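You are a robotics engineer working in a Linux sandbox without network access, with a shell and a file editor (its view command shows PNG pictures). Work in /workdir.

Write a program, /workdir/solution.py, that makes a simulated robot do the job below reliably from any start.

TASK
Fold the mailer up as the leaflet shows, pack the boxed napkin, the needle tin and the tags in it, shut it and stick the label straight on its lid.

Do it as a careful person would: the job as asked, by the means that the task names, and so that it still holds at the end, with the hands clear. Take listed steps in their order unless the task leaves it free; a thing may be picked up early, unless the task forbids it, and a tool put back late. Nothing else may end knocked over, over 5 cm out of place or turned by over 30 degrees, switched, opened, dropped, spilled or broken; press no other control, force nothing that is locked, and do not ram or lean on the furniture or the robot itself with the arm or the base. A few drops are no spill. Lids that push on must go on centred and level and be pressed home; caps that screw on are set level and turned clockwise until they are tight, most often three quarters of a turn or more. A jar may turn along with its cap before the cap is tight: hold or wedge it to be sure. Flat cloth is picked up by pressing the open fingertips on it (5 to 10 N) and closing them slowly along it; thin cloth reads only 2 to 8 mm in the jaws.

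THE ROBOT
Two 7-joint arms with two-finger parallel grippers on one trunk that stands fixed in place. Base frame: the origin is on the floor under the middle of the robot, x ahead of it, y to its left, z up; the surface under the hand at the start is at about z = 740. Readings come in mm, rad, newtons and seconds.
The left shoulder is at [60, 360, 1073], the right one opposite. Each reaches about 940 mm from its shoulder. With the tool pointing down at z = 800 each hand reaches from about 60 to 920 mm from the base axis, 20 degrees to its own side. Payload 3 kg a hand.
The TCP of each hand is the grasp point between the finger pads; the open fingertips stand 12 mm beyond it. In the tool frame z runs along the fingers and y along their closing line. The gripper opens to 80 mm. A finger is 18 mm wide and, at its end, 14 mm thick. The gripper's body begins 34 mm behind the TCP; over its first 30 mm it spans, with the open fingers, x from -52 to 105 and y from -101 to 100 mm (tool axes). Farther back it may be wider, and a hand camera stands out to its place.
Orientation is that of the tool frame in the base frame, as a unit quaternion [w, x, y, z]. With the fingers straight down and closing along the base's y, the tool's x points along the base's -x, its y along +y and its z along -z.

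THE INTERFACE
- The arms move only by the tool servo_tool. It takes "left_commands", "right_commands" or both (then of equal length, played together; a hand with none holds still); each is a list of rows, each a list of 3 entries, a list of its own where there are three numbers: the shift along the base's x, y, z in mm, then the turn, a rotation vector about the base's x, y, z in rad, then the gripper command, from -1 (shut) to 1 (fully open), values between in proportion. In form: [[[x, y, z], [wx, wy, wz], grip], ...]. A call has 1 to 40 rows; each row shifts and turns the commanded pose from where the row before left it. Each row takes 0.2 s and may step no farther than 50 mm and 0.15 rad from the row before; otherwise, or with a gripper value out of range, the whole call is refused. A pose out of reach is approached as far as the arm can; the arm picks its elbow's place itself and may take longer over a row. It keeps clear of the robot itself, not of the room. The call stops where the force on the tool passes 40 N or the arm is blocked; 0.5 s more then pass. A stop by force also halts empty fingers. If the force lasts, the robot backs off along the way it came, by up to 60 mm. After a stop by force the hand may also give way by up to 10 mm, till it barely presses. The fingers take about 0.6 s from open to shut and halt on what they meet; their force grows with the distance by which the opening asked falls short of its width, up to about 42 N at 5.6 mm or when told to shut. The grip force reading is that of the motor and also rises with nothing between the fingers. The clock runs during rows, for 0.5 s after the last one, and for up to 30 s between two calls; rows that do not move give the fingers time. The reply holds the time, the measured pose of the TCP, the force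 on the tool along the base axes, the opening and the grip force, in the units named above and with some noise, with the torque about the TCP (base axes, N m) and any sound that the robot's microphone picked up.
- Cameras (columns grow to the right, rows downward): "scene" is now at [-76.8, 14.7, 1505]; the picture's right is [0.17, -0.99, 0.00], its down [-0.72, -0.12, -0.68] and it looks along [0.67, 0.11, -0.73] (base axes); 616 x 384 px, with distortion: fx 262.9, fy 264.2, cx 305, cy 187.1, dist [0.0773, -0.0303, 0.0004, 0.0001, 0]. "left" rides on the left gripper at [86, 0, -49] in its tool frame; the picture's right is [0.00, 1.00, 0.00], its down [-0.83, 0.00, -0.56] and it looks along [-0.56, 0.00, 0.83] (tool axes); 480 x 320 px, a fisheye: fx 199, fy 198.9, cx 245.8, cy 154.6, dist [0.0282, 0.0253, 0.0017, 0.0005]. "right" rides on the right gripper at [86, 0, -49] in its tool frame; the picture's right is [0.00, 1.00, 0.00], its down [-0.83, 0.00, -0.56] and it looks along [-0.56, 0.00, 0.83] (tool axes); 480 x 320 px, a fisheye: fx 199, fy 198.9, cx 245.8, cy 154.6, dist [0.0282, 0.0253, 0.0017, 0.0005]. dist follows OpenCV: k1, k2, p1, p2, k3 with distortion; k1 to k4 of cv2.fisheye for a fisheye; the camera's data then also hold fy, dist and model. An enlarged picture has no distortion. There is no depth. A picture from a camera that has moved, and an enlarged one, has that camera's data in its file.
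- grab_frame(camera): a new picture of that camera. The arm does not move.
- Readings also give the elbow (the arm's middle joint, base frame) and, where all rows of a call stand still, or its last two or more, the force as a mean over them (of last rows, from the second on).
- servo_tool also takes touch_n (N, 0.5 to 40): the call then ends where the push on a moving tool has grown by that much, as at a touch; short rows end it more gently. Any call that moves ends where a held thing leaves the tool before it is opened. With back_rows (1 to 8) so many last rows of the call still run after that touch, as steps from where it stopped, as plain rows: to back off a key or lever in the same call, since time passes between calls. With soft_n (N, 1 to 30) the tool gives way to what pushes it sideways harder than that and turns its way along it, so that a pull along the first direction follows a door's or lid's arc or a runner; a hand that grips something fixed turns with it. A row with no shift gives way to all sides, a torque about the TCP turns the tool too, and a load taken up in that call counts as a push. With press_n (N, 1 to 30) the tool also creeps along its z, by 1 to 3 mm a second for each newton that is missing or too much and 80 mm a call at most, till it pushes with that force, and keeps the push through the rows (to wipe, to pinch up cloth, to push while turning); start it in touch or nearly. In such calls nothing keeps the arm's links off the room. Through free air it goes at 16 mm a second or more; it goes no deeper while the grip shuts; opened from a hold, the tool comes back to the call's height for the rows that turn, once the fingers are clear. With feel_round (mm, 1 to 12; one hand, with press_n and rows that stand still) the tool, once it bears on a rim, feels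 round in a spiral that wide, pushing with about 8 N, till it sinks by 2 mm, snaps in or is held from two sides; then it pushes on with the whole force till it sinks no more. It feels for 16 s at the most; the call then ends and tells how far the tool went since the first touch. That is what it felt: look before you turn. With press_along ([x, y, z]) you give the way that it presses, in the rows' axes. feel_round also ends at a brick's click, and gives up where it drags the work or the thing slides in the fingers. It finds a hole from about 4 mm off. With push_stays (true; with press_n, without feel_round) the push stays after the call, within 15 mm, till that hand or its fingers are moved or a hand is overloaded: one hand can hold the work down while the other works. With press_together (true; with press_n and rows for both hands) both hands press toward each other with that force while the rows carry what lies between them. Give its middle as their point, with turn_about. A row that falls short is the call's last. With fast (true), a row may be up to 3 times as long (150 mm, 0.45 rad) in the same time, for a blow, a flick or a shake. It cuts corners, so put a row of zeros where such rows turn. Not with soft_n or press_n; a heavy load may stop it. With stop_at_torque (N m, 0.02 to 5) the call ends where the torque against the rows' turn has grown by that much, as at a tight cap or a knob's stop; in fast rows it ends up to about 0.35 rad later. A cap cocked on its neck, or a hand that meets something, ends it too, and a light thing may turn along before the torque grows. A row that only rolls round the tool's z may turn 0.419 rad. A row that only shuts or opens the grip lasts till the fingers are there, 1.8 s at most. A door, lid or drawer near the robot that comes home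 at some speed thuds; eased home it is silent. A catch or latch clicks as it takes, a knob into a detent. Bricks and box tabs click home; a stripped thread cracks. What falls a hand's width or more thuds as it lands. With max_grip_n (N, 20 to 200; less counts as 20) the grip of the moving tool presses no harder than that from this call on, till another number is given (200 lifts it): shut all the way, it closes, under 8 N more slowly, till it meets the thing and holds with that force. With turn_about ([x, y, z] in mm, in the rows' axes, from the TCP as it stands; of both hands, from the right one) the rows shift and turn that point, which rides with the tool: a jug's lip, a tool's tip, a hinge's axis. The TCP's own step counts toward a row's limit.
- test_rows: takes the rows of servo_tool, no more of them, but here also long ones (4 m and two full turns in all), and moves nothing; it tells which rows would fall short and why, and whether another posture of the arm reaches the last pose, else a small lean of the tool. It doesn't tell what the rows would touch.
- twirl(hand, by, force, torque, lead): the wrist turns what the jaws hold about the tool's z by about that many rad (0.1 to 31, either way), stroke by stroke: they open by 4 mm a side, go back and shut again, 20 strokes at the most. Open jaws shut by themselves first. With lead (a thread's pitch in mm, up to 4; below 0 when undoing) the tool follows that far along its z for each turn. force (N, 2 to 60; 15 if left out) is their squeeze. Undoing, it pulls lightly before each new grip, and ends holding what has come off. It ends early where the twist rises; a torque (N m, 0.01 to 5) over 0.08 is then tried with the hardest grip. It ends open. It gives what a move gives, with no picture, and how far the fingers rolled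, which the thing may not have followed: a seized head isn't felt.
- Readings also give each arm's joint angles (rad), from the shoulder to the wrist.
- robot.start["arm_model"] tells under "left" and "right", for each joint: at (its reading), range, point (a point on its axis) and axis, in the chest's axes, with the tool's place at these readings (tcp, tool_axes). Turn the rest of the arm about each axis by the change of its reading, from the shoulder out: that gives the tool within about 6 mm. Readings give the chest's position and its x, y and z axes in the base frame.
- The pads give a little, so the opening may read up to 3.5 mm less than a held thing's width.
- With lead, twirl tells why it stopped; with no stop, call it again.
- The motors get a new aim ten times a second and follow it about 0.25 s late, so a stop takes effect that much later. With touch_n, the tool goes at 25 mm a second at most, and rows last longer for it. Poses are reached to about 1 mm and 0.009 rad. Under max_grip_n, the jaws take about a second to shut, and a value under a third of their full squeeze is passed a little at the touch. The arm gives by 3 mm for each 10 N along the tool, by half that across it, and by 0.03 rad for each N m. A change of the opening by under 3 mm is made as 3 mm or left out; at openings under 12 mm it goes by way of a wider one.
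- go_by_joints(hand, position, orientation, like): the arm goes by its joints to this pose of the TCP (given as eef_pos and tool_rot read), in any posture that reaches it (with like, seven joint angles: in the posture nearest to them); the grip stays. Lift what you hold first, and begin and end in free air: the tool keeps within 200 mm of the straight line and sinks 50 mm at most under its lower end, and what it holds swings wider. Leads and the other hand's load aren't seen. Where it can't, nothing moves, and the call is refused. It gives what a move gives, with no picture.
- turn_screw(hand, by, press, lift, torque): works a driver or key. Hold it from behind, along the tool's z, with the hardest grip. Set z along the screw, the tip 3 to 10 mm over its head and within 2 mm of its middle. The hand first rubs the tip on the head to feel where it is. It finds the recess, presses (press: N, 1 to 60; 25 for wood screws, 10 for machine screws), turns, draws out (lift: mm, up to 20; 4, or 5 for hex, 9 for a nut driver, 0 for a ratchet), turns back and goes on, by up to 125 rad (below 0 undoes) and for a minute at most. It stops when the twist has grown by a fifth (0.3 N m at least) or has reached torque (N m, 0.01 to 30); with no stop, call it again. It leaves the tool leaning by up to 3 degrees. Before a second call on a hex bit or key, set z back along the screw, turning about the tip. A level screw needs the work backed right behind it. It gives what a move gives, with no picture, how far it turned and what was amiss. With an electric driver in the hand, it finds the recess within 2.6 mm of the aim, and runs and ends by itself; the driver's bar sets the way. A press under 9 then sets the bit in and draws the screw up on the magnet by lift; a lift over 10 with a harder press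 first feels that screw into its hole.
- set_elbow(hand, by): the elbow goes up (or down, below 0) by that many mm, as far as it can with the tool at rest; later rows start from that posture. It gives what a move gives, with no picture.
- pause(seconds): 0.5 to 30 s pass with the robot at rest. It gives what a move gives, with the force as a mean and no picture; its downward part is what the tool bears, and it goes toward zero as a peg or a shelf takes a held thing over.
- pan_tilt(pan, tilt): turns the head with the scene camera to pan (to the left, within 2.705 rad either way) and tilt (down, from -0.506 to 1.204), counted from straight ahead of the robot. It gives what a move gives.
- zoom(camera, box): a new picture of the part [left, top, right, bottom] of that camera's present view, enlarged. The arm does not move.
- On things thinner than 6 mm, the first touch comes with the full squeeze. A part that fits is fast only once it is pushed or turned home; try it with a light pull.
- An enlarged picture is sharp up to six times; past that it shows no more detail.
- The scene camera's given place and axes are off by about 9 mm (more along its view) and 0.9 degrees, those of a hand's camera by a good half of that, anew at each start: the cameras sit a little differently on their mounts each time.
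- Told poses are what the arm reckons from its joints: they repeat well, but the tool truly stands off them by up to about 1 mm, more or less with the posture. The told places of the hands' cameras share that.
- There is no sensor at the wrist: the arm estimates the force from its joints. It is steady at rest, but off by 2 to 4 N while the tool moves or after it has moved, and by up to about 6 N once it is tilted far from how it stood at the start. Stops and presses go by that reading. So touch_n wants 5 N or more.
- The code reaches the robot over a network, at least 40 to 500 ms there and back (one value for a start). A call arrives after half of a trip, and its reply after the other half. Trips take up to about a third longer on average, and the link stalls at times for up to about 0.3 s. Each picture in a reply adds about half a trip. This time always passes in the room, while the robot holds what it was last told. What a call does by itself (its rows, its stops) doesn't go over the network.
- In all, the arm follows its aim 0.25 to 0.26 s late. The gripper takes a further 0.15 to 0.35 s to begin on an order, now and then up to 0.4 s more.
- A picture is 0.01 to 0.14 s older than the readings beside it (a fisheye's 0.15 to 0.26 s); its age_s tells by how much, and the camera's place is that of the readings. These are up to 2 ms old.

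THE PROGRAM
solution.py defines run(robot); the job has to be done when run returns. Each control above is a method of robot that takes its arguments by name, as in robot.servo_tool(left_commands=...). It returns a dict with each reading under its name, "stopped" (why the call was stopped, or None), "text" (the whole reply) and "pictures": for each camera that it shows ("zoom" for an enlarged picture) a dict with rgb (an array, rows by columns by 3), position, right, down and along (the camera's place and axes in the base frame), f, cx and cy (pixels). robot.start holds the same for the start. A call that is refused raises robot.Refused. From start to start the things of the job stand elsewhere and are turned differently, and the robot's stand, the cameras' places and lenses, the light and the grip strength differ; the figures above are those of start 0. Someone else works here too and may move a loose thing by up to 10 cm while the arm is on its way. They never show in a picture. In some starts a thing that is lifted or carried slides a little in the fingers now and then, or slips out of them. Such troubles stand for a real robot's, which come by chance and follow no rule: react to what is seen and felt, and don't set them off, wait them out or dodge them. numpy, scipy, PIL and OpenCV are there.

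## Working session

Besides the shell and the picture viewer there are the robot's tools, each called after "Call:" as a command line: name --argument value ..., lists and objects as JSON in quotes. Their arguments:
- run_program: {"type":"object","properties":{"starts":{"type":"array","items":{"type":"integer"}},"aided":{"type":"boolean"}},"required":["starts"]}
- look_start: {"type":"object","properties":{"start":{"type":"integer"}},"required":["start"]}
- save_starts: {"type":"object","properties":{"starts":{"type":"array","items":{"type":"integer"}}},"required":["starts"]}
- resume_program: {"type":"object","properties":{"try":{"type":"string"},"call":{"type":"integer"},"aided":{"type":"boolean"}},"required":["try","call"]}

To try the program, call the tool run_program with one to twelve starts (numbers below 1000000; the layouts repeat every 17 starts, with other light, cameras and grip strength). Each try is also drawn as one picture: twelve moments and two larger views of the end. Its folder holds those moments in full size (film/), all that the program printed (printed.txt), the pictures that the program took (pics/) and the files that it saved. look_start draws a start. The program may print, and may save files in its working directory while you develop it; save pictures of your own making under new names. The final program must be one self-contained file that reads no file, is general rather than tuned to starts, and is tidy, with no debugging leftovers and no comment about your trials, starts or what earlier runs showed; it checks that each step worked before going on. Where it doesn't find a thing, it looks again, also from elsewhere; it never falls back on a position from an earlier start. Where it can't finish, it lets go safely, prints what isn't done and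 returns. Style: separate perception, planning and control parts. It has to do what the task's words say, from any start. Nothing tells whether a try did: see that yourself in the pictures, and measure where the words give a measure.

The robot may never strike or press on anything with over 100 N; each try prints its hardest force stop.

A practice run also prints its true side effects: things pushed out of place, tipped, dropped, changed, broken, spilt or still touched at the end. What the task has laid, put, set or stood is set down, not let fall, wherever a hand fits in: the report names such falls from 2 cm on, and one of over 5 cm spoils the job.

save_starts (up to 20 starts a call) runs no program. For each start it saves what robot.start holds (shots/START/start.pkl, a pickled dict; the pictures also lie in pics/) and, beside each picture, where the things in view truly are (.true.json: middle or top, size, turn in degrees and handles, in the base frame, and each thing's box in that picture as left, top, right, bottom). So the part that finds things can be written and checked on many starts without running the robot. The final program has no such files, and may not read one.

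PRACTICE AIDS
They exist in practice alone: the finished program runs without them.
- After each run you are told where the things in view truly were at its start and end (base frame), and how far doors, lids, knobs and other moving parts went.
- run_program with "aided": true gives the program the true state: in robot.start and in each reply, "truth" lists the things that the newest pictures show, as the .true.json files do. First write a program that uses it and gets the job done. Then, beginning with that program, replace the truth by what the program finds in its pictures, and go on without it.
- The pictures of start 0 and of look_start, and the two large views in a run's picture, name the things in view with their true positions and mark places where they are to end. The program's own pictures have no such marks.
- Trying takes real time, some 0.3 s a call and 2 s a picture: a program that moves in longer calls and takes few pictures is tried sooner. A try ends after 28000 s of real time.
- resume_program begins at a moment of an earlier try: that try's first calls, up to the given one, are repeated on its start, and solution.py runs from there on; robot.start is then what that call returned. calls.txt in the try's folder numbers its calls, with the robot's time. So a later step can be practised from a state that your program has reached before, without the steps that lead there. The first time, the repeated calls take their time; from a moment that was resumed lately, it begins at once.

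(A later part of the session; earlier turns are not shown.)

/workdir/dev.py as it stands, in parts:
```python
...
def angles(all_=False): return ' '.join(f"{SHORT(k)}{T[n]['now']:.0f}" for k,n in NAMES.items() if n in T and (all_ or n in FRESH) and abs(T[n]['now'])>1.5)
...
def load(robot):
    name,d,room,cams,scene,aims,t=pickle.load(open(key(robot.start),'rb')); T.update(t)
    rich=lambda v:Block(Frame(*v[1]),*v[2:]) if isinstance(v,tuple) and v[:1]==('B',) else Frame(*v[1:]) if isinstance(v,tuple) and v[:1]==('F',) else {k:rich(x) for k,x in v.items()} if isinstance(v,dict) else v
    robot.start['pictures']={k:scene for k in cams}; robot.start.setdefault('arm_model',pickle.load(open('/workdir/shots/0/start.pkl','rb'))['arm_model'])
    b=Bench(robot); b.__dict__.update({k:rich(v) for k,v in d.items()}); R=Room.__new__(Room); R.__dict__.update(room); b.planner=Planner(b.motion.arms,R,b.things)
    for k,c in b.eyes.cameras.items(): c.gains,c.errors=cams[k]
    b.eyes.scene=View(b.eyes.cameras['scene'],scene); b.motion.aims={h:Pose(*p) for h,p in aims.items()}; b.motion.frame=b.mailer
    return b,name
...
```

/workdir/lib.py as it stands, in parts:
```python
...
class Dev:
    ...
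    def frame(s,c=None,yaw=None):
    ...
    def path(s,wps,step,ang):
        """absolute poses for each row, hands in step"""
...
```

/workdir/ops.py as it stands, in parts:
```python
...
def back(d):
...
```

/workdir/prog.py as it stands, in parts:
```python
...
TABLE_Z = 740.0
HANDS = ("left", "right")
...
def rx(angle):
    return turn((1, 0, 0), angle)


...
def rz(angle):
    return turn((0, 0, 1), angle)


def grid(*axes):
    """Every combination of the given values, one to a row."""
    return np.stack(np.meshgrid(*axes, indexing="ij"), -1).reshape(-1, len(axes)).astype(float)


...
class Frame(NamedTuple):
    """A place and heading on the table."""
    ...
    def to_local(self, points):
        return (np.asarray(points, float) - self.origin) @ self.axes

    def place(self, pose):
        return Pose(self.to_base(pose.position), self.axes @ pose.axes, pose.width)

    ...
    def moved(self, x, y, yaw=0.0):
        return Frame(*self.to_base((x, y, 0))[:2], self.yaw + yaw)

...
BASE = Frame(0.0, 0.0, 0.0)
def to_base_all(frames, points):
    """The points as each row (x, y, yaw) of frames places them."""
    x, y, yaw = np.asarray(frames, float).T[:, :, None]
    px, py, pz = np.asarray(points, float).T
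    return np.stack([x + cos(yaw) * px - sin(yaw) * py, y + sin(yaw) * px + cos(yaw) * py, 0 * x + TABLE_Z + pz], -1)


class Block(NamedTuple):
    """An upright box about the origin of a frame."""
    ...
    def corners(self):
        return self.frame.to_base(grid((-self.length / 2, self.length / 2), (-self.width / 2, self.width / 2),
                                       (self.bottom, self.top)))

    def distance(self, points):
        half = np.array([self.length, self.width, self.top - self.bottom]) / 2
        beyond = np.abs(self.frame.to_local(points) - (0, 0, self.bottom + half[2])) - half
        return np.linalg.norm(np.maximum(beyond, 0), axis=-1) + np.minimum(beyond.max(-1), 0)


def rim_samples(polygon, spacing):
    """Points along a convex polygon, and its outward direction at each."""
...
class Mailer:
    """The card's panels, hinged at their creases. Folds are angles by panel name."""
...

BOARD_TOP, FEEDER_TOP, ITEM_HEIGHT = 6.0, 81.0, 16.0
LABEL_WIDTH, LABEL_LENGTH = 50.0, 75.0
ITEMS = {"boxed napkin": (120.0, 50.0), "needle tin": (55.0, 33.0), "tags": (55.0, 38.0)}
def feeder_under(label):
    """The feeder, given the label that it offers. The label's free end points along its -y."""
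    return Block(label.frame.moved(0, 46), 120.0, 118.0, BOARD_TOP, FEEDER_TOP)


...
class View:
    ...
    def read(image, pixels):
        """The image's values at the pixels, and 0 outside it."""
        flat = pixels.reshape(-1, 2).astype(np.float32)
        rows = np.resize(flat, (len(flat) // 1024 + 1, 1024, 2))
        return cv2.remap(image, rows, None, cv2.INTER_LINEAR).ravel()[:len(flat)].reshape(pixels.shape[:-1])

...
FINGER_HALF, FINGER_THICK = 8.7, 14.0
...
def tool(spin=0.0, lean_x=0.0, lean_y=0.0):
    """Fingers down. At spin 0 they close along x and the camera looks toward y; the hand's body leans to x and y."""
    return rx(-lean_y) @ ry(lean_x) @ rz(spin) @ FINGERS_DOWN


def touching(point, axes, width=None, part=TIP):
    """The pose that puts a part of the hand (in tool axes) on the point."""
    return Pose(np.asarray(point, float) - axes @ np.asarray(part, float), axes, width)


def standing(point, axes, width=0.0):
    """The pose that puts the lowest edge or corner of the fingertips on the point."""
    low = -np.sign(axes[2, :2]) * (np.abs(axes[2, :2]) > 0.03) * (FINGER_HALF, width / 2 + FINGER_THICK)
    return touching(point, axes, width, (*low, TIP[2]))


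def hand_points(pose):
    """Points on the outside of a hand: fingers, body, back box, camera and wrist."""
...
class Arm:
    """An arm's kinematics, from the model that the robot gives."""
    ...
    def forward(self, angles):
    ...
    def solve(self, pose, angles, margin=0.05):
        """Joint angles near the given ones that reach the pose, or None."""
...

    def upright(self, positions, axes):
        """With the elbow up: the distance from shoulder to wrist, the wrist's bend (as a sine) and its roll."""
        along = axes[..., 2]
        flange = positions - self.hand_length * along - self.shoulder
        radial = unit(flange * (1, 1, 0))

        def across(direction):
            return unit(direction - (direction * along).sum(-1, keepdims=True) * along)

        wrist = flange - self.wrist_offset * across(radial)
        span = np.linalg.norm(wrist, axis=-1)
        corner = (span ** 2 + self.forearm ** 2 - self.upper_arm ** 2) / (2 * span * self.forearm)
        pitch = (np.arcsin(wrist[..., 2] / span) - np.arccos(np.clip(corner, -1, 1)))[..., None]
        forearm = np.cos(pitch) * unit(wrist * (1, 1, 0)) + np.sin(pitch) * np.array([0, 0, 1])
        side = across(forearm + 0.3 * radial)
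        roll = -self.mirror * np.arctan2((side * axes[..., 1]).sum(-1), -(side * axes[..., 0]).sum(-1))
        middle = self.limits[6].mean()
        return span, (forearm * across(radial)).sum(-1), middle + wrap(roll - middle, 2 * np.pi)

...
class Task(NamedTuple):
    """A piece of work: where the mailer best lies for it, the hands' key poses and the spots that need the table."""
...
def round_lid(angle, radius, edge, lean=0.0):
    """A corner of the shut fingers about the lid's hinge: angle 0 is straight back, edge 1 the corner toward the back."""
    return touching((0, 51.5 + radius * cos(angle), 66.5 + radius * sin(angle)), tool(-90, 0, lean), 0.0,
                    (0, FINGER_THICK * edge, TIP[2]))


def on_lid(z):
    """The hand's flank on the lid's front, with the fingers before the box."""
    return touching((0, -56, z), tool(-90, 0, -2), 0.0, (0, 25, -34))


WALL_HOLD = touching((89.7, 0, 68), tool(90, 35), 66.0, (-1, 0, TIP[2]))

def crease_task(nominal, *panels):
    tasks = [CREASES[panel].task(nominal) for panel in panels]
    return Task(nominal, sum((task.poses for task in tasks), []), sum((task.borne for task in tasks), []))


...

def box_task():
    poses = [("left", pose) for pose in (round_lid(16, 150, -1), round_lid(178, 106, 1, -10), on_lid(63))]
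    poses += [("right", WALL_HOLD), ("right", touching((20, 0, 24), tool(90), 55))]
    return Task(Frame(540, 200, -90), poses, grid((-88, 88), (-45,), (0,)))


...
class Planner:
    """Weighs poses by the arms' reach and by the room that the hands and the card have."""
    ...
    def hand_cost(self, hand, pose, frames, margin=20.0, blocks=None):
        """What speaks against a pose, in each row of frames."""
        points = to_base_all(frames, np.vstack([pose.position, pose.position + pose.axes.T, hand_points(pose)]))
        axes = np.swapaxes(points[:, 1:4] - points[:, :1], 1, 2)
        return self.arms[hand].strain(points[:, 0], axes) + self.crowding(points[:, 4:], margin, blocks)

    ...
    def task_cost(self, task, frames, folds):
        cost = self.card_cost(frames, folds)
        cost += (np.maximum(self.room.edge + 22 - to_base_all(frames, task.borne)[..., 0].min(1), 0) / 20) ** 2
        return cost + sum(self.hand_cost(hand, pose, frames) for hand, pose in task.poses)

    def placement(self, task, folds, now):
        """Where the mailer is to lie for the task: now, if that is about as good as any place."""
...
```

```bash
cd /workdir && cat runs/083_start15/log.txt | cut -c1-200 | sed -n '16,200p'
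```

```text
  SEE see:1255 2 (532,210,-90) sup 284 mis 0.03 err[0.8 1.1] yaw-0.4 li92/85 ri91/84 lw93/90 F78/75 lfe83/94 lbe93/88 rfe94/98 rbe90/87
  approach:1210          t748 l at(-160,23,122) lag(0,1,0) F(-1,-1,1) w50 r at(81,-68,120) lag(0,0,1) F(1,1,0) w50 | F75 lt5 li85 lfe94 lbe88 lw90 ri84 rfe98 rbe87
  SEE see:1255 2 (532,210,-89) sup 200 mis 0.09 err[1.  1.2] yaw-0.5 li92/85 ri90/84 lw93/90 F78/75 lfe83/94 lbe93/88 rfe92/98 rbe90/87
  approach:1212          t750 l at(-160,23,98) lag(0,1,0) F(0,-1,1) w50 r at(82,-68,95) lag(0,0,0) F(2,2,-1) w50 | F75 lt5 li85 lfe94 lbe88 rt6 ri84 rfe98 rbe87
  _side:1496             t752 r at(48,-59,45) lag(0,0,0) F(1,2,0) w50 | F75 lt5 li85 lfe94 lbe88 rt6 ri84 rfe98 rbe87
  _side:1497             t754 r at(48,-51,46) lag(0,0,0) F(3,1,0) w3 | F90 lt5 li85 lfe94 lbe88 rt6 ri84 rfe98 rbe87
  pinch:1302             t755 r at(48,-51,46) lag(0,0,0) F(3,2,-1) w3 | F90 lt5 li85 lfe94 lbe88 rt6 ri84 rfe98 rbe87
  _side:1499             t756 r at(48,-50,45) lag(0,0,2) F(0,1,4) w3 | F91 lt5 li85 lfe94 lbe88 rt6 ri84 rfe98 rbe87
  _erect_back:1472       t759 l at(-73,131,71) lag(0,1,1) F(-1,-2,3) w50 | F91 B69 L-85 T67 lbe88 lw90 rt6 ri84 rfe98 rbe87
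  pinch:1302             t761 l at(-73,130,71) lag(0,1,0) F(-3,-2,2) w3 | F91 B70 L-87 T67 lbe88 lw90 rt6 ri84 rfe98 rbe87
  _erect_back:1475       t764 l at(-74,111,74) lag(-1,1,2) F(-4,2,6) w3 | F91 B88 L-105 T67 lbe88 lw90 rt6 ri84 rfe98 rbe87
  _erect_back:1477       t768 l at(-74,115,74) lag(-1,1,1) F(-4,-1,4) w3 | F91 B84 L-100 T67 lbe88 lw90 rt6 ri84 rfe98 rbe87
  _erect_back:1478       t770 l at(-74,115,74) lag(-1,1,2) F(0,-1,1) w40 | F91 B83 L-90 T67 lbe88 lw90 rt6 ri84 rfe98 rbe87
  _erect_back:1479       t772 l at(-73,115,142) lag(0,0,0) F(0,-3,-1) w40 | F91 B83 L-90 T67 lfe94 lw90 rt6 ri84 rfe98 rbe87
  _side:1503             t775 l at(-160,23,38) lag(0,1,0) F(1,0,2) w49 | F91 B82 lt5 li85 lfe94 lbe88 ri84 rfe98 rbe87
  pinch:1302             t777 l at(-160,22,38) lag(1,0,0) F(3,-1,2) w3 | F91 B82 lt5 li84 lfe94 lbe88 ri84 rfe98 rbe87
  _side:1505             t783 l at(-108,22,105) lag(0,0,0) F(-2,0,-1) w3 | F91 lo85 lt3 li-26 lfe94 lbe88 lw90 ri84 rfe98 rbe87
  _side:1507             t794 l at(-130,22,97) lag(1,0,1) F(0,-1,0) w3 | F91 lo53 lt7 li29 lfe94 lbe88 lw90 ri84 rfe98 rbe87
  _side:1508             t797 l at(-130,21,145) lag(1,-1,0) F(0,-2,0) w40 | F91 B82 lt7 li14 lbe88 lw90 rt6 ri84 rfe98 rbe87
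  _side:1509             t800 l at(-209,7,98) lag(0,1,0) F(1,-2,1) w61 | F91 B82 lo47 lt7 li14 lfe94 rt6 ri84 rfe98 rbe87
  _side:1510             t805 l at(-77,7,78) lag(0,1,0) F(-1,-2,1) w61 | F91 B82 lo90 lt14 li72 lfe94 lbe90 lw90 rfe98 rbe86
  _side:1511             t809 l at(-67,7,29) lag(0,1,0) F(0,-1,4) w45 | F91 B82 lo88 lt15 li124 lfe94 lbe89 lw90 rfe98 rbe86
   ! _side:1512 ['stopped in row 9 (left hand): the held thing left the tool; the commanded pose is now the measured one']
   STOP _side:1512 stopped in row 9 (left hand): the held thing left the tool; the comman
  _side:1512             t814 l at(-83,6,29) lag(0,0,0) F(3,0,0) w15 | F91 B82 lo90 lt47 li124 lfe90 lbe90 lw90 rfe98 rbe86
  _press_tab:1484        t819 l at(-88,7,24) lag(3,1,4) F(9,-1,12) w16 | F91 B82 lo90 lt73 li107 lfe90 lbe90 lw90 rfe98 rbe86
   ! _press_tab:1488 ['heard: click']
  _press_tab:1488        t820 l at(-89,7,23) lag(3,1,7) F(8,-3,18) w16 | F91 B82 lo90 lt80 li100 lfe90 lbe89 lw90 rfe98 rbe86
  _press_tab:1488        t822 l at(-88,7,23) lag(3,1,9) F(8,-5,25) w16 | F91 B82 lo90 lt85 li96 lfe90 lbe89 lw90 rfe98 rbe86
  _press_tab:1489        t824 l at(-88,6,23) lag(0,0,-1) F(3,0,0) w16 | F91 B88 lo90 lt85 li95 lfe90 lbe89 lw90 rfe98 rbe86
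  _side:1514             t826 l at(-88,5,104) lag(-1,-1,0) F(0,-1,-1) w26 | F91 B88 lo90 lt84 li95 lfe90 lbe89 lw90 rfe98 rbe86
  let_go:1307            t828 r at(49,-50,45) lag(1,1,2) F(2,1,0) w40 | F91 B88 lo90 lt84 li95 lfe90 lbe89 lw90 rfe98 rbe86
  let_go:1308            t829 r at(74,-50,80) lag(0,0,-1) F(0,2,-1) w40 | F91 lo90 lt84 li95 lfe90 lbe89 lw90 ri84 rfe98 rbe86
== left_side t830.5 r222 (532,210,-89) F91 lo90 lt84 li95 lfe90 lbe89 lw90 ri84 rfe98 rbe86
==== begin right_side
  hover:1190             t832 l at(-88,6,175) lag(-1,0,0) F(1,-1,-1) w26 r at(74,-50,180) lag(1,0,-1) F(0,2,0) w40 | F91 L-88 lo90 lt84 li95 lfe90 lbe89 lw90 ri84 rfe98 rbe86
  hover:1196             t834 l at(-168,7,175) lag(-1,0,0) F(1,-4,1) w26 r at(154,-51,180) lag(0,0,0) F(0,3,-1) w40 | lo90 lt84 li95 lfe90 lbe89 lw90 rt6 ri84 rfe98 rbe86
  hover:1202             t839 l at(-85,-10,175) lag(0,0,0) F(0,-1,0) w40 | F91 B88 L-88 T66 lo90 lt84 li95 lfe90 lbe89 lw90 rw94
  SEE see:1255 1 (531,207,-89) sup 169 mis 0.06 err[-1.1  2. ] yaw-0.7 li86/95 lw95/90 T80/66 F96/91 B87/88 L-93/-88 lfe92/90 lbe84/89 lo88/90 lt102/84
  approach:1210          t841 l at(-84,-10,120) lag(1,0,0) F(0,-1,2) w40 | F91 B88 L-88 lo90 lt84 li95 lfe90 lbe89 lw90 rfe98
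  SEE see:1255 1 (531,207,-89) sup 156 mis 0.03 err[-1.  2.] yaw-0.7 li86/95 lw95/90 T67/66 F104/91 B87/88 L-88/-88 lfe92/90 lbe83/89 rfe92/98 lo88/90 lt103/84
  approach:1212          t844 l at(-84,-10,96) lag(1,0,1) F(0,0,0) w40 | F91 B88 L-88 lo90 lt84 li95 lfe90 lbe89 lw90 rfe98 rbe86
  take_handle:1320       t845 l at(-84,-10,50) lag(1,0,0) F(1,-2,1) w40 | F91 B88 L-88 lo90 lt84 li95 lfe90 lbe89 lw90 rfe98 rbe86
  pinch:1302             t847 l at(-84,-10,50) lag(1,0,0) F(1,-2,1) w9 | F91 B88 L-88 lo90 lt84 li96 lfe90 lbe90 lw90 rfe98 rbe86
  slide:1313             t849 l at(-89,-16,51) lag(0,-1,0) F(0,-1,0) w9 | F91 B88 L-88 lo90 lt84 li97 lfe90 lbe90 lw90 rfe98 rbe86
  let_go:1307            t851 l at(-85,-11,51) lag(0,-1,0) F(0,0,0) w40 | F91 B88 L-88 lo90 lt82 li97 lfe90 lbe89 lw90 rfe98 rbe86
  let_go:1308            t852 l at(-85,-11,95) lag(0,-1,0) F(0,-1,-1) w40 | F91 B88 L-88 lo90 lt82 li97 lfe90 lbe89 lw90 rfe98 rbe86
  hover:1190             t853 l at(-85,-11,176) lag(0,-1,0) F(1,-2,1) w40 | F91 B88 L-88 T66 lo90 lt82 li97 lfe90 lbe89 lw90 rw94
  hover:1202             t859 r at(160,22,176) lag(0,0,0) F(2,0,1) w50 l at(-81,-68,187) lag(0,0,0) F(-1,-3,1) w50 | F91 lo90 lt82 li97 lfe90 rt6 ri84 rfe98 rbe86 rw94
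  SEE see:1255 2 (521,210,-92) sup 365 mis 0.02 err[1.4 1.1] yaw-0.5 li90/97 ri91/84 rw96/94 F86/91 lfe90/90 rfe91/98 rbe94/86 lo90/90 lt79/82
  approach:1210          t862 r at(161,21,123) lag(0,-1,0) F(1,1,-1) w50 l at(-82,-68,119) lag(0,0,0) F(-1,-1,0) w50 | F91 lo90 lt82 li97 lfe90 rt6 ri84 rfe98 rbe86 rw94
  SEE see:1255 2 (521,210,-92) sup 314 mis 0.07 err[1.2 1.3] yaw-0.6 li97/97 ri92/84 rw96/94 F88/91 lfe80/90 rfe94/98 rbe93/86 lo90/90 lt62/82
  approach:1212          t865 r at(160,22,97) lag(0,0,0) F(0,1,0) w50 l at(-81,-67,94) lag(0,0,0) F(-3,-1,2) w50 | F91 lo90 lt82 li97 lfe90 rt6 ri84 rbe86 rw94
  _side:1496             t866 l at(-48,-59,46) lag(0,0,0) F(-2,-1,2) w50 | F91 lo90 lt82 li97 lfe90 lbe89 rt6 ri84 rbe86
  _side:1497             t868 l at(-48,-51,46) lag(0,0,0) F(-2,-1,0) w3 | F91 lo90 lt82 li97 lfe90 lbe89 rt6 ri84 rbe86
  pinch:1302             t869 l at(-48,-51,46) lag(0,0,0) F(-2,-1,0) w3 | F91 lo90 lt82 li97 lfe90 lbe89 rt6 ri84 rbe86
  _side:1499             t870 l at(-48,-51,46) lag(0,0,3) F(-2,-2,7) w3 | F91 lo90 lt82 li97 lfe90 lbe89 rt6 ri84 rbe86
  _side:1503             t873 r at(161,22,38) lag(0,0,0) F(0,1,0) w50 | F91 lo90 lt82 li97 lfe90 lbe89 rt6 ri84 rbe86
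  pinch:1302             t875 r at(161,22,38) lag(1,0,1) F(2,2,1) w3 | F91 lo90 lt82 li97 lfe90 lbe89 rt7 ri83 rbe86
  _side:1505             t881 r at(108,22,105) lag(0,0,0) F(3,2,-2) w3 | F91 lo90 lt82 li97 lfe90 lbe89 ro88 rt4 ri-30 rbe89
  _side:1507             t892 r at(131,21,97) lag(0,-1,1) F(0,2,0) w3 | F91 lo90 lt82 li97 lfe90 lbe89 ro55 rt8 ri27 rbe87
  _side:1508             t895 r at(131,21,145) lag(0,-1,1) F(1,0,-1) w40 | F91 B89 lo90 lt82 li97 lfe90 lbe89 rt8 ri11 rw94
  _side:1509             t897 r at(210,5,98) lag(0,-1,0) F(1,1,2) w61 | F91 B89 lo90 lt82 li97 lfe90 lbe89 ro48 rt8 ri12
  _side:1510             t903 r at(77,4,79) lag(0,-2,1) F(2,0,2) w61 | F91 lo90 lt82 li97 lfe90 ro90 rt14 ri72 rfe98 rbe90
  _side:1511             t907 r at(68,4,29) lag(0,-2,0) F(3,1,4) w45 | F91 lo90 lt82 li97 lfe90 ro90 rt15 ri122 rfe98 rbe90
   ! _side:1512 ['stopped in row 9 (right hand): the held thing left the tool; the commanded pose is now the measured one']
   STOP _side:1512 stopped in row 9 (right hand): the held thing left the tool; the comma
  _side:1512             t913 r at(83,6,29) lag(1,0,0) F(-2,-1,2) w15 | F91 lo90 lt82 li97 lfe90 ro90 rt44 ri126 rfe90 rbe90
  _press_tab:1484        t918 r at(89,7,24) lag(-2,1,5) F(-4,-1,9) w15 | F91 lo90 lt82 li97 lfe90 ro90 rt72 ri108 rfe90 rbe90
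   ! _press_tab:1488 ['heard: click']
  _press_tab:1488        t919 r at(89,7,23) lag(-2,1,7) F(-3,0,12) w15 | F91 lo90 lt82 li97 lfe90 ro90 rt81 ri100 rfe90 rbe90
  _press_tab:1488        t920 r at(89,7,22) lag(-3,1,8) F(-1,-1,16) w15 | F90 lo90 lt82 li97 lfe90 ro90 rt95 ri86 rfe90 rbe90
  _press_tab:1489        t922 r at(89,7,22) lag(1,1,-2) F(1,0,0) w15 | F91 lo90 lt82 li97 lfe90 ro90 rt94 ri86 rfe90 rbe90
  _side:1514             t925 r at(88,7,103) lag(1,1,-1) F(0,0,0) w26 | F91 lo90 lt82 li97 lfe90 lbe90 ro90 rt93 ri86 rbe89
  let_go:1307            t927 l at(-49,-50,46) lag(-1,0,3) F(-2,-2,2) w40 | F91 lo90 lt82 li97 lfe90 lbe90 ro90 rt93 ri86 rbe89
  let_go:1308            t928 l at(-74,-50,80) lag(-1,0,0) F(-1,-1,1) w40 | F91 lo90 lt82 li97 lfe90 ro90 rt93 ri86 rfe90 rbe89
== right_side t929.1 r380 (521,210,-92) F91 lo90 lt82 li97 lfe90 ro90 rt93 ri86 rfe90 rbe89
end F91 B89 L-88 T66 lo90 lt82 li97 lfe90 lbe90 lw90 ro90 rt93 ri86 rfe90 rbe89 rw94
```

View /workdir/runs/083_start15/film.png

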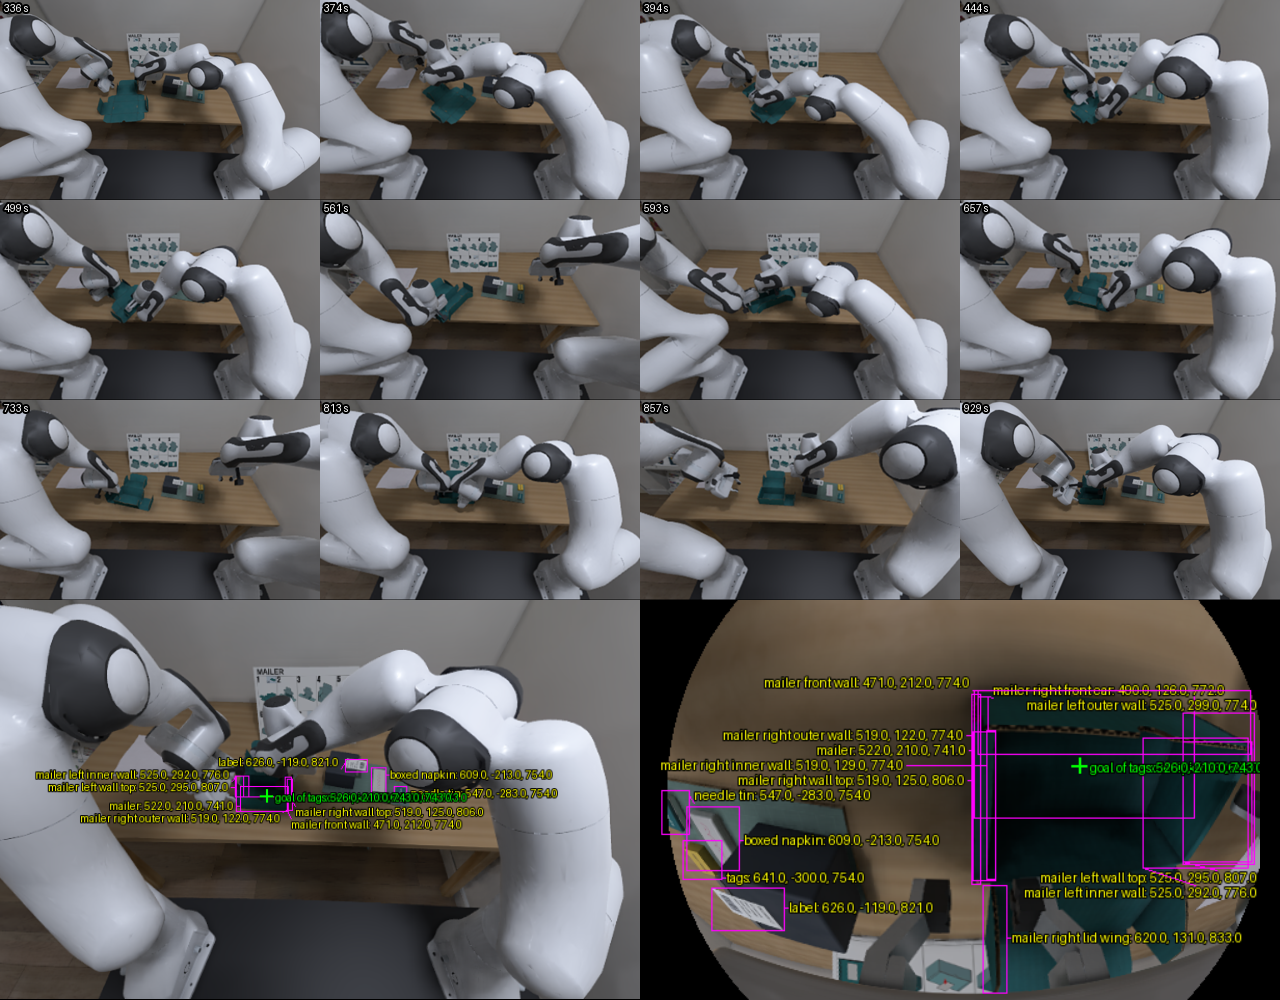

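```bash
cd /workdir && python3 - <<'E'
p='src/p1_geometry.py'; s=open(p).read()
s=s.replace('''    def distance(self, points):
        half = np.array([self.length, self.width, self.top - self.bottom]) / 2
        beyond = np.abs(self.frame.to_local(points) - (0, 0, self.bottom + half[2])) - half
''','''    def distance(self, points):
        """How far the points are from the block and from the space under it."""
        beyond = np.abs(self.frame.to_local(points)) - (self.length / 2, self.width / 2, self.top)
''')
s+='''

def open_box(frame):
    """The room that the formed box takes up, with its lid laid back."""
    return Block(frame.moved(0, 60), 182.0, 228.0, 0.0, 125.0)


def resting(item, board):
    """The item at the height of what it lies on."""
    bottom = BOARD_TOP if board.distance(item.frame.origin) < 0 else 0.0
    return item._replace(bottom=bottom, top=bottom + ITEM_HEIGHT)
'''
s=s.replace("BOARD_TOP, FEEDER_TOP, ITEM_HEIGHT = 6.0, 81.0, 16.0","BOARD_TOP, FEEDER_TOP, ITEM_HEIGHT, LID_TOP = 6.0, 81.0, 16.0, 68.0")
open(p,'w').write(s)

p='src/p4_moves.py'; s=open(p).read()
i=s.index("def crease_task")
s=s[:i]+'''class Grip(NamedTuple):
    """A way to take an item, in its own frame: where along it, with which spin, and how wide it is between the fingers."""

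    offset: float
    spin: float
    span: float

    def at(self, height, width):
        return touching((self.offset, 0, height), tool(self.spin), width)

    def round(self, item):
        return self.at(max(item.bottom + 6, BOARD_TOP + 1.5), self.span + 20)

    def in_box(self, level, turned):
        """Over the stack of items. The hand's body has to stay above the walls."""
        grip = Grip(-self.offset, self.spin + 180, self.span) if turned else self
        return grip.at(max(24, Mailer.CARD + level * ITEM_HEIGHT + 7), 0.0)


def grips(item):
    if item.length > 80:
        return [Grip(offset, spin, item.width) for offset in (0, -10, 10, -20, 20) for spin in (-90, 90)]
    return [Grip(0, spin, item.width if spin % 180 else item.length) for spin in (-90, 90, 0, 180)]


def pushing(item, heading, distance, spin, lean_along, lean_across):
    """Shut fingers behind an item, and where they have pushed it by the distance."""
    behind = (item.width if heading % 180 else item.length) / 2 + FINGER_THICK
    axes = rz(heading) @ tool(spin, lean_along, lean_across)
    return [standing(rz(heading) @ (x - behind, 0, BOARD_TOP + 2.5), axes)._replace(
        position=touching(rz(heading) @ (x - behind, 0, 0), axes).position * (1, 1, 0)
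        + standing((0, 0, BOARD_TOP + 2.5), axes).position * (0, 0, 1)) for x in (-10, distance)]


class LabelGrip(NamedTuple):
    """A nearly level hand that pinches a label's free end and bends it upward. It comes askew by the slant."""

    slant: float

    @property
    def slope(self):
        return np.interp(abs(self.slant), (0, 25, 45, 60), (30, 33, 40, 46))

    def at(self, x, y, z, width=0.0, lifted=0.0):
        """The middle of the pads by the label's middle line, or lifted off that toward the upper finger."""
        axes = max((rx(-self.slope) @ rz(self.slant) @ tool(spin, 0, -90) for spin in (90, -90)), key=lambda axes: axes[2, 0])
        point = np.array([x + self.slant / 4.5, y, z]) + rx(-self.slope) @ (0, 0, lifted)
        return touching(point, axes, width, (0, 0, 5))

    def at_feeder(self, y, z, width=0.0):
        return self.at(0, y, FEEDER_TOP + z, width)

    def at_lid(self, y, z, width=0.0):
        return self.at(LABEL_PLACE[0], LABEL_PLACE[1] + y, LID_TOP + z, width, width / 2)

    def pin(self, z):
        """The other hand's fingertips on the label's far end."""
        return standing((LABEL_PLACE[0], LABEL_PLACE[1] + 28, LID_TOP + z), rz(self.slant) @ tool(0, 0, 38))


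LABEL_PLACE = (20.0, 1.5)


def on_label(x, y, z):
    return touching((LABEL_PLACE[0] + x, LABEL_PLACE[1] + y, LID_TOP + z), tool(), 0.0)


'''+s[i:]
s=s.replace('''    return [standing(rz(heading) @ (x - behind, 0, BOARD_TOP + 2.5), axes)._replace(
        position=touching(rz(heading) @ (x - behind, 0, 0), axes).position * (1, 1, 0)
        + standing((0, 0, BOARD_TOP + 2.5), axes).position * (0, 0, 1)) for x in (-10, distance)]
''','''    height = BOARD_TOP + 2.5 + np.abs(axes[2, :2]) @ (FINGER_HALF, FINGER_THICK)
    return [touching(rz(heading) @ (x - behind, 0, height), axes, 0.0) for x in (-10, distance)]
''')
i=s.index("def box_task")
s=s[:i]+'''def box_task(label_grip):
    """Packing, shutting and labelling. The box is turned so that the hand with the label can come to it."""
    poses = [("left", pose) for pose in (round_lid(16, 150, -1), round_lid(178, 106, 1, -10), on_lid(63), label_grip.pin(0))]
    poses += [("right", WALL_HOLD), ("right", Grip(20, 90, 50).in_box(0, False))]
    yaw = -90 + np.clip(label_grip.slant, -30, 15) - label_grip.slant
    return Task(Frame(540, 200, yaw), poses, grid((-88, 88), (-45,), (0,)))
'''
open(p,'w').write(s)

p='src/p5_planner.py'; s=open(p).read()
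s+='''
    def _around(self, name, box):
        return [block for other, block in self.things.items() if other not in (name, "board")] + [open_box(box)]

    def _grip_costs(self, name, box, frames):
        item, blocks = self.things[name], self._around(name, box)
        return np.array([self.hand_cost("right", grip.round(item), frames, 14.0, blocks) * 4
                         + abs(grip.offset) / 200 + 0.2 * (grip.span > item.width) for grip in grips(item)])

    def grip(self, name, box):
        """The best way to take an item where it lies, and what speaks against it."""
        costs = self._grip_costs(name, box, np.array([self.things[name].frame]))[:, 0]
        return grips(self.things[name])[costs.argmin()], costs.min()

    def push(self, name, box):
        """The first and last pose of the push that best frees an item, and what speaks against it."""
        item, blocks = self.things[name], self._around(name, box)
        here, options = np.array([item.frame]), []
        rim = rim_samples(item._replace(frame=BASE).corners()[[0, 2, 6, 4], :2], 10.0)[0]
        rim = np.column_stack([rim, np.full(len(rim), item.bottom + 1)])
        for heading, distance in itertools.product((0, 90, 180, 270), (25, 50, 70, 85, 110)):
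            way = np.array([item.frame.moved(*(rz(heading) @ (share * distance, 0, 0))[:2]) for share in (0.4, 0.7, 1)])
            swept = to_base_all(way, rim)
            cost = (self._grip_costs(name, box, way[-1:]).min() + distance / 400
                    + 4 * self.crowding(swept, 5.0, blocks + [self.things["board"]] * (item.bottom < 1)).max()
                    + 5 * (way[-1, 0] < self.room.edge + 50))
            for spin, along, across in itertools.product((0, 180), (0, -15), (0, -12, 12, -24, 24)):
                poses = pushing(item, heading, distance, spin, along, across)
                strain = max(self.hand_cost("right", pose, here, 14.0, blocks)[0] for pose in poses)
                options.append((cost + 4 * strain + (abs(along) + abs(across)) / 100, len(options), poses))
        cost, _, poses = min(options)
        return poses, cost

    def turned_in_box(self, grip, item, box):
        """Is it easier on the wrist to turn the item round on its way into the box?"""
        arm = self.arms["right"]
        roll = arm.posture(item.frame.place(grip.round(item)))[6]
        poses = [box.place(grip.in_box(0, turned)) for turned in (False, True)]
        return bool(np.argmin([abs(arm.posture(pose)[6] - roll) + 5 * arm.strain(*pose[:2]) for pose in poses]))

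    def posture(self, hand, poses):
        """Joint angles for the first pose, from which all can be reached in a row, and the least room to a joint's stop."""
        arm, best = self.arms[hand], (None, -1.0)
        for elbow, twist, roll in itertools.product((0, -0.7, 0.7), (0, -1.6, 1.6), (-2.3, -0.8, 0.7)):
            way = [arm.posture(poses[0]) * (1, 1, 0, 1, 0, 1, 0) + (-elbow, 0, elbow, 0, twist, 0, roll)]
            for pose in poses:
                if way[-1] is not None:
                    way.append(arm.solve(pose, way[-1]))
            if way[-1] is not None:
                room = min(arm.room(angles) for angles in way[1:])
                best = max(best, (way[1], room), key=lambda option: option[1])
        return best

    def label_grip(self):
        """The slant at which the right hand can best take the label."""
        label = self.things["label"].frame

        def merit(grip):
            poses = [label.place(grip.at_feeder(*place)) for place in ((-70, 70, 36), (-30, 3, 36), (-20, 90))]
            crowding = self.crowding(hand_points(poses[1])[None], 30.0, [])[0]
            return min(self.posture("right", poses)[1], 0.4) - crowding - abs(grip.slant) / 300 - 0.1 * (grip.slant > 15)

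        return max(map(LabelGrip, (0, -15, 15, -30, 30, -45, 45, -55)), key=merit)
'''
open(p,'w').write(s)

p='src/p3_planning.py'; s=open(p).read()
s=s.replace('''    def upright(self, positions, axes):''','''    def room(self, angles):
        """How far the joints are from their stops, and the elbow and wrist from being stretched or low, in rad."""
        points = self.forward(angles)[1]
        stretch = self.upper_arm + self.forearm - np.linalg.norm(points[5] - self.shoulder)
        return min(np.abs(angles[:, None] - self.limits).min(), stretch / 100, (points[3, 2] - self.shoulder[2] + 60) / 300,
                   (points[5, 2] - TABLE_Z - 100) / 100)

    def upright(self, positions, axes):''')
open(p,'w').write(s)
E
./build.sh dev; cat /tmp/t4.py; cat > /tmp/t7.py <<'E'
import sys; sys.path.insert(0,'/workdir')
from prog import *
import pickle,time
np.set_printoptions(precision=2, suppress=True, linewidth=200)
print(type(pickle.load(open('/workdir/state/rooms.pkl','rb'))))
E
python3 /tmp/t7.py
```

```text
import sys; sys.path.insert(0,'/workdir')
from prog import *
import prog,pickle,json,time
R=pickle.load(open('/workdir/state/rooms.pkl','rb'))
A=Frame(500,210,-90)
for s,(st,now,room,things) in R.items():
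    things['feeder']=feeder_under(things['label']); P=Planner({h:Arm(st,h) for h in HANDS},room,things); folds={}; txt=f'{s:2d} e{room.edge:.0f}'; t=time.time()
    for name,task,after in (('in',crease_task(A,'left inner','right inner'),{'left inner':90,'right inner':90}),('wi',crease_task(A,'right wing','left wing'),{'left wing':95,'right wing':95}),('tu',crease_task(Frame(500,220,-35),'tuck'),{'tuck':67}),
        ('ba',back_task(),{'front':88,'back':85,'lid':-88}),('eR',ears_task('right'),{'right front ear':92,'right back ear':92}),('eL',ears_task('left'),{'left front ear':92,'left back ear':92}),('sR',side_task('right'),{'right outer':90,'right top':90}),('sL',side_task('left'),{'left outer':90,'left top':90}),('bx',box_task(),{})):
        g=P.placement(task,folds,now); c=P.task_cost(task,np.array([g]),folds)[0]
        if name=='in':
            cg=P.cage(now,g); way=np.array([now.toward(g,k) for k in np.linspace(0,1,5)]); txt+=' cage'+','.join('%.1f'%P.hand_cost(h,p,way).max()+('L' if p.axes[2,2]>-.99 else '') for h,p in cg.items())+' w%.1f'%P.card_cost(way,{}).max()
        txt+=f' {name}'+('=' if g is now else '%d,%d,%d'%g)+(f'[{c:.1f}]' if c>0.25 else ''); now=g; folds.update(after)
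    print(txt,'%.0fs'%(time.time()-t))
<class 'dict'>
```

```bash
cd /workdir && cat > /tmp/t7.py <<'E'
import sys; sys.path.insert(0,'/workdir')
from prog import *
import pickle,time
np.set_printoptions(precision=2, suppress=True, linewidth=200)
R=pickle.load(open('/workdir/state/rooms.pkl','rb'))
for s,(st,now,room,things) in R.items():
    things['feeder']=feeder_under(things['label']); P=Planner({h:Arm(st,h) for h in HANDS},room,things); t=time.time()
    lg=P.label_grip(); L=things['label'].frame
    q,rm=P.posture('right',[L.place(lg.at_feeder(*p)) for p in ((-70,70,36),(-30,3,36),(-20,90))])
    folds={'front':90,'back':89,'lid':-88,'tuck':67,**{f'{h} {n}':90 for h in HANDS for n in('outer','top','inner','front ear','back ear','wing')}}
    task=box_task(lg); box=P.placement(task,folds,Frame(521,210,-92))
    q2,rm2=P.posture('right',[box.place(lg.at_lid(*p)) for p in ((-20,120),(-24,21),(-80,21))])
    txt=f'{s:2d} L{L.x:.0f},{L.y:.0f},{L.yaw:.0f} slant{lg.slant} room{rm:.2f} {q} box%d,%d,%d'%box+f'[{P.task_cost(task,np.array([box]),folds)[0]:.1f}] put{rm2:.2f} {q2} {time.time()-t:.0f}s\n     '
    for n in ITEMS:
        g,c=P.grip(n,box); txt+=f' | {tuple(g)} {c:.1f}'
        if c>1:
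            ps,c=P.push(n,box); txt+=f' push{ps[0].position.round()}->{ps[1].position.round()} z{-ps[0].axes[:,2]} {c:.1f}'
        del things[n]
    print(txt,'%.0fs'%(time.time()-t))
E
python3 /tmp/t7.py
```

```text
 0 L637,-156,101 slant-55 room0.20 [-0.2   1.18  0.48  0.94  0.52  1.74  1.88] box540,200,-65[0.0] put0.46 [ 1.15  0.89 -0.04  1.28 -1.08  1.5  -0.05] 2s
      | (-10, 90, 50.0) 22.1 push[-84.  -2.  22.]->[36. -2. 22.] z[-0.   -0.21  0.98] 0.4 | (0, -90, 33.0) 1.3 push[-52.   2.  22.]->[-16.   2.  22.] z[-0.    0.21  0.98] 2.3 | (0, -90, 38.0) 4.1 push[52.  2. 22.]->[-44.   2.  22.] z[0.   0.21 0.98] 3.2 3s
 1 L592,-125,-54 slant15 room0.55 [-0.91  0.42  1.17  2.46  2.21  0.42 -1.26] box482,208,-87[0.0] put0.82 [ 1.32  0.45 -0.37  1.99 -1.89  0.46 -2.14] 1s
      | (-10, -90, 50.0) 22.2 push[-84.  -2.  22.]->[36. -2. 22.] z[-0.   -0.21  0.98] 0.4 | (0, -90, 33.0) 0.0 | (0, -90, 38.0) 0.0 2s
 2 L698,-204,177 slant15 room0.64 [ 0.6   0.85 -0.02  1.39 -0.94  1.47 -2.26] box521,210,-92[0.0] put0.84 [ 0.99  0.49 -0.04  1.91 -1.83  0.59 -2.26] 2s
      | (-10, -90, 50.0) 22.7 push[84. -5. 23.]->[-36.  -5.  23.] z[-0.   -0.41  0.91] 2.0 | (0, -90, 33.0) 0.0 | (0, -90, 38.0) 0.0 2s
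 3 L616,-290,67 slant-45 room0.45 [ 0.31  0.91 -0.73  1.53  1.33  1.89  1.62] box540,200,-75[0.0] put0.51 [ 1.14  0.86 -0.03  1.31 -1.05  1.45  0.08] 2s
      | (-10, -90, 50.0) 23.4 push[-84.  -2.  22.]->[36. -2. 22.] z[-0.   -0.21  0.98] 0.4 | (0, -90, 33.0) 0.0 | (0, -90, 38.0) 0.0 2s
 4 L509,-193,112 slant15 room0.43 [ 0.72  0.98 -0.42  1.17  0.01  2.04 -1.81] box473,191,-92[0.0] put0.91 [ 1.15  0.39 -0.15  2.06 -1.81  0.62 -2.19] 1s
      | (-10, -90, 50.0) 22.7 push[-84.  -2.  22.]->[36. -2. 22.] z[-0.   -0.21  0.98] 0.4 | (0, -90, 33.0) 0.0 | (0, -90, 38.0) 0.0 2s
 5 L583,-275,-141 slant0 room0.65 [-0.44  0.48  1.05  2.39 -1.61  1.42  1.02] box506,200,-90[0.0] put0.83 [ 1.07  0.5  -0.02  1.9  -1.54  0.84  0.68] 1s
      | (-10, 90, 50.0) 22.4 push[-84.  -2.  22.]->[36. -2. 22.] z[-0.   -0.21  0.98] 0.4 | (0, -90, 33.0) 0.0 | (0, -90, 38.0) 0.0 2s
 6 L602,-222,-175 slant0 room0.79 [ 0.65  0.66 -0.01  1.7  -0.82  1.53  0.93] box521,210,-92[0.0] put0.79 [ 1.    0.55  0.05  1.82 -1.52  0.89  0.65] 1s
      | (-10, -90, 50.0) 20.9 push[-84.  -5.  23.]->[36. -5. 23.] z[-0.   -0.41  0.91] 0.5 | (0, -90, 33.0) 0.0 | (0, -90, 38.0) 0.0 2s
 7 L784,-159,-24 slant0 room0.36 [-0.89  1.14  1.13  1.89  0.23  0.29 -3.22] box521,210,-92[0.0] put0.79 [ 1.    0.55  0.06  1.82 -1.52  0.89  0.65] 2s
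      | (-10, -90, 50.0) 22.9 push[84. -2. 22.]->[-36.  -2.  22.] z[-0.   -0.21  0.98] 0.4 | (0, -90, 33.0) 0.0 | (0, -90, 38.0) 0.0 2s
 8 L588,-150,97 slant-45 room0.44 [ 0.41  1.03 -0.54  1.17  1.14  2.    1.64] box549,200,-77[0.0] put0.44 [ 1.21  0.91 -0.16  1.24 -0.94  1.44  0.04] 2s
      | (-10, 90, 50.0) 23.1 push[-84.  -2.  22.]->[36. -2. 22.] z[-0.   -0.21  0.98] 0.4 | (0, -90, 33.0) 0.0 | (0, -90, 38.0) 0.0 2s
 9 L724,-175,76 slant-55 room0.20 [ 0.07  1.14 -0.24  0.95  1.28  1.67  1.87] box598,200,-70[0.0] put0.12 [ 1.47  1.28 -0.88  0.96 -0.3   1.38 -0.38] 2s
      | (-10, -90, 50.0) 22.1 push[84.  2. 22.]->[-36.   2.  22.] z[0.   0.21 0.98] 8.9 | (0, -90, 33.0) 24.1 push[52.  5. 23.]->[-68.   5.  23.] z[0.   0.41 0.91] 9.8 | (0, -90, 38.0) 62.1 push[52.  5. 23.]->[-68.   5.  23.] z[0.   0.41 0.91] 45.0 3s
10 L521,-334,-175 slant0 room0.76 [-0.13  0.46  0.71  2.19 -1.11  1.56  1.16] box482,225,-87[0.0] put0.82 [ 1.03  0.52  0.07  1.88 -1.57  0.87  0.67] 1s
      | (-10, 90, 50.0) 22.2 push[-84.  -5.  23.]->[36. -5. 23.] z[-0.   -0.41  0.91] 0.5 | (0, -90, 33.0) 0.0 | (0, -90, 38.0) 0.0 2s
11 L654,-288,-90 slant-15 room0.44 [ 0.29  0.18 -0.07  2.48 -2.34  0.64  1.02] box521,210,-92[0.0] put0.69 [ 1.11  0.66 -0.01  1.63 -1.22  1.14  0.45] 1s
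      | (-10, -90, 50.0) 22.8 push[-84.  -2.  22.]->[36. -2. 22.] z[-0.   -0.21  0.98] 0.4 | (0, 90, 33.0) 0.0 | (0, -90, 38.0) 0.0 2s
12 L621,-300,178 slant0 room0.79 [ 0.5   0.66 -0.01  1.71 -0.84  1.52  0.92] box521,210,-92[0.0] put0.79 [ 1.    0.55  0.05  1.82 -1.52  0.89  0.65] 1s
      | (-10, -90, 50.0) 22.7 push[-84.  -5.  23.]->[36. -5. 23.] z[-0.   -0.41  0.91] 0.5 | (0, -90, 33.0) 0.0 | (0, -90, 38.0) 0.0 2s
13 L636,-304,-110 slant0 room0.48 [ 0.56  0.16 -0.3   2.52 -2.26  0.66  1.19] box521,210,-92[0.0] put0.79 [ 1.    0.55  0.05  1.82 -1.52  0.89  0.65] 1s
      | (-10, 90, 50.0) 22.9 push[-84.  -2.  22.]->[36. -2. 22.] z[-0.   -0.21  0.98] 0.4 | (0, 90, 33.0) 0.0 | (0, 90, 38.0) 0.0 2s
14 L739,-62,19 slant-55 room0.56 [-0.32  0.76  0.68  1.77  2.13  0.34  1.22] box549,191,-70[0.0] put0.37 [ 1.34  0.98 -0.37  1.19 -0.8   1.47 -0.13] 2s
      | (-10, -90, 50.0) 22.5 push[84.  2. 22.]->[-36.   2.  22.] z[0.   0.21 0.98] 19.3 | (0, -90, 33.0) 0.0 | (0, -90, 38.0) 4.7 push[ -5. -46.  26.]->[-5. 34. 26.] z[-0.39 -0.26  0.88] 2.3 2s
15 L626,-119,-11 slant0 room0.40 [-1.16  1.14  1.25  2.31  0.01  0.29 -3.19] box506,200,-90[0.0] put0.83 [ 1.07  0.5  -0.02  1.9  -1.54  0.84  0.68] 1s
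      | (-10, -90, 50.0) 22.1 push[-84.  -2.  22.]->[36. -2. 22.] z[-0.   -0.21  0.98] 0.4 | (0, -90, 33.0) 0.0 | (0, -90, 38.0) 0.0 2s
16 L575,-170,-115 slant0 room0.55 [ 1.78  0.42 -1.13  2.49 -1.57  0.57  1.06] box473,216,-84[0.0] put0.85 [ 1.01  0.48  0.08  1.94 -1.63  0.84  0.7 ] 1s
      | (-10, 90, 50.0) 22.4 push[-84.  -2.  22.]->[36. -2. 22.] z[-0.   -0.21  0.98] 0.4 | (0, 90, 33.0) 0.0 | (0, 90, 38.0) 0.0 2s
```

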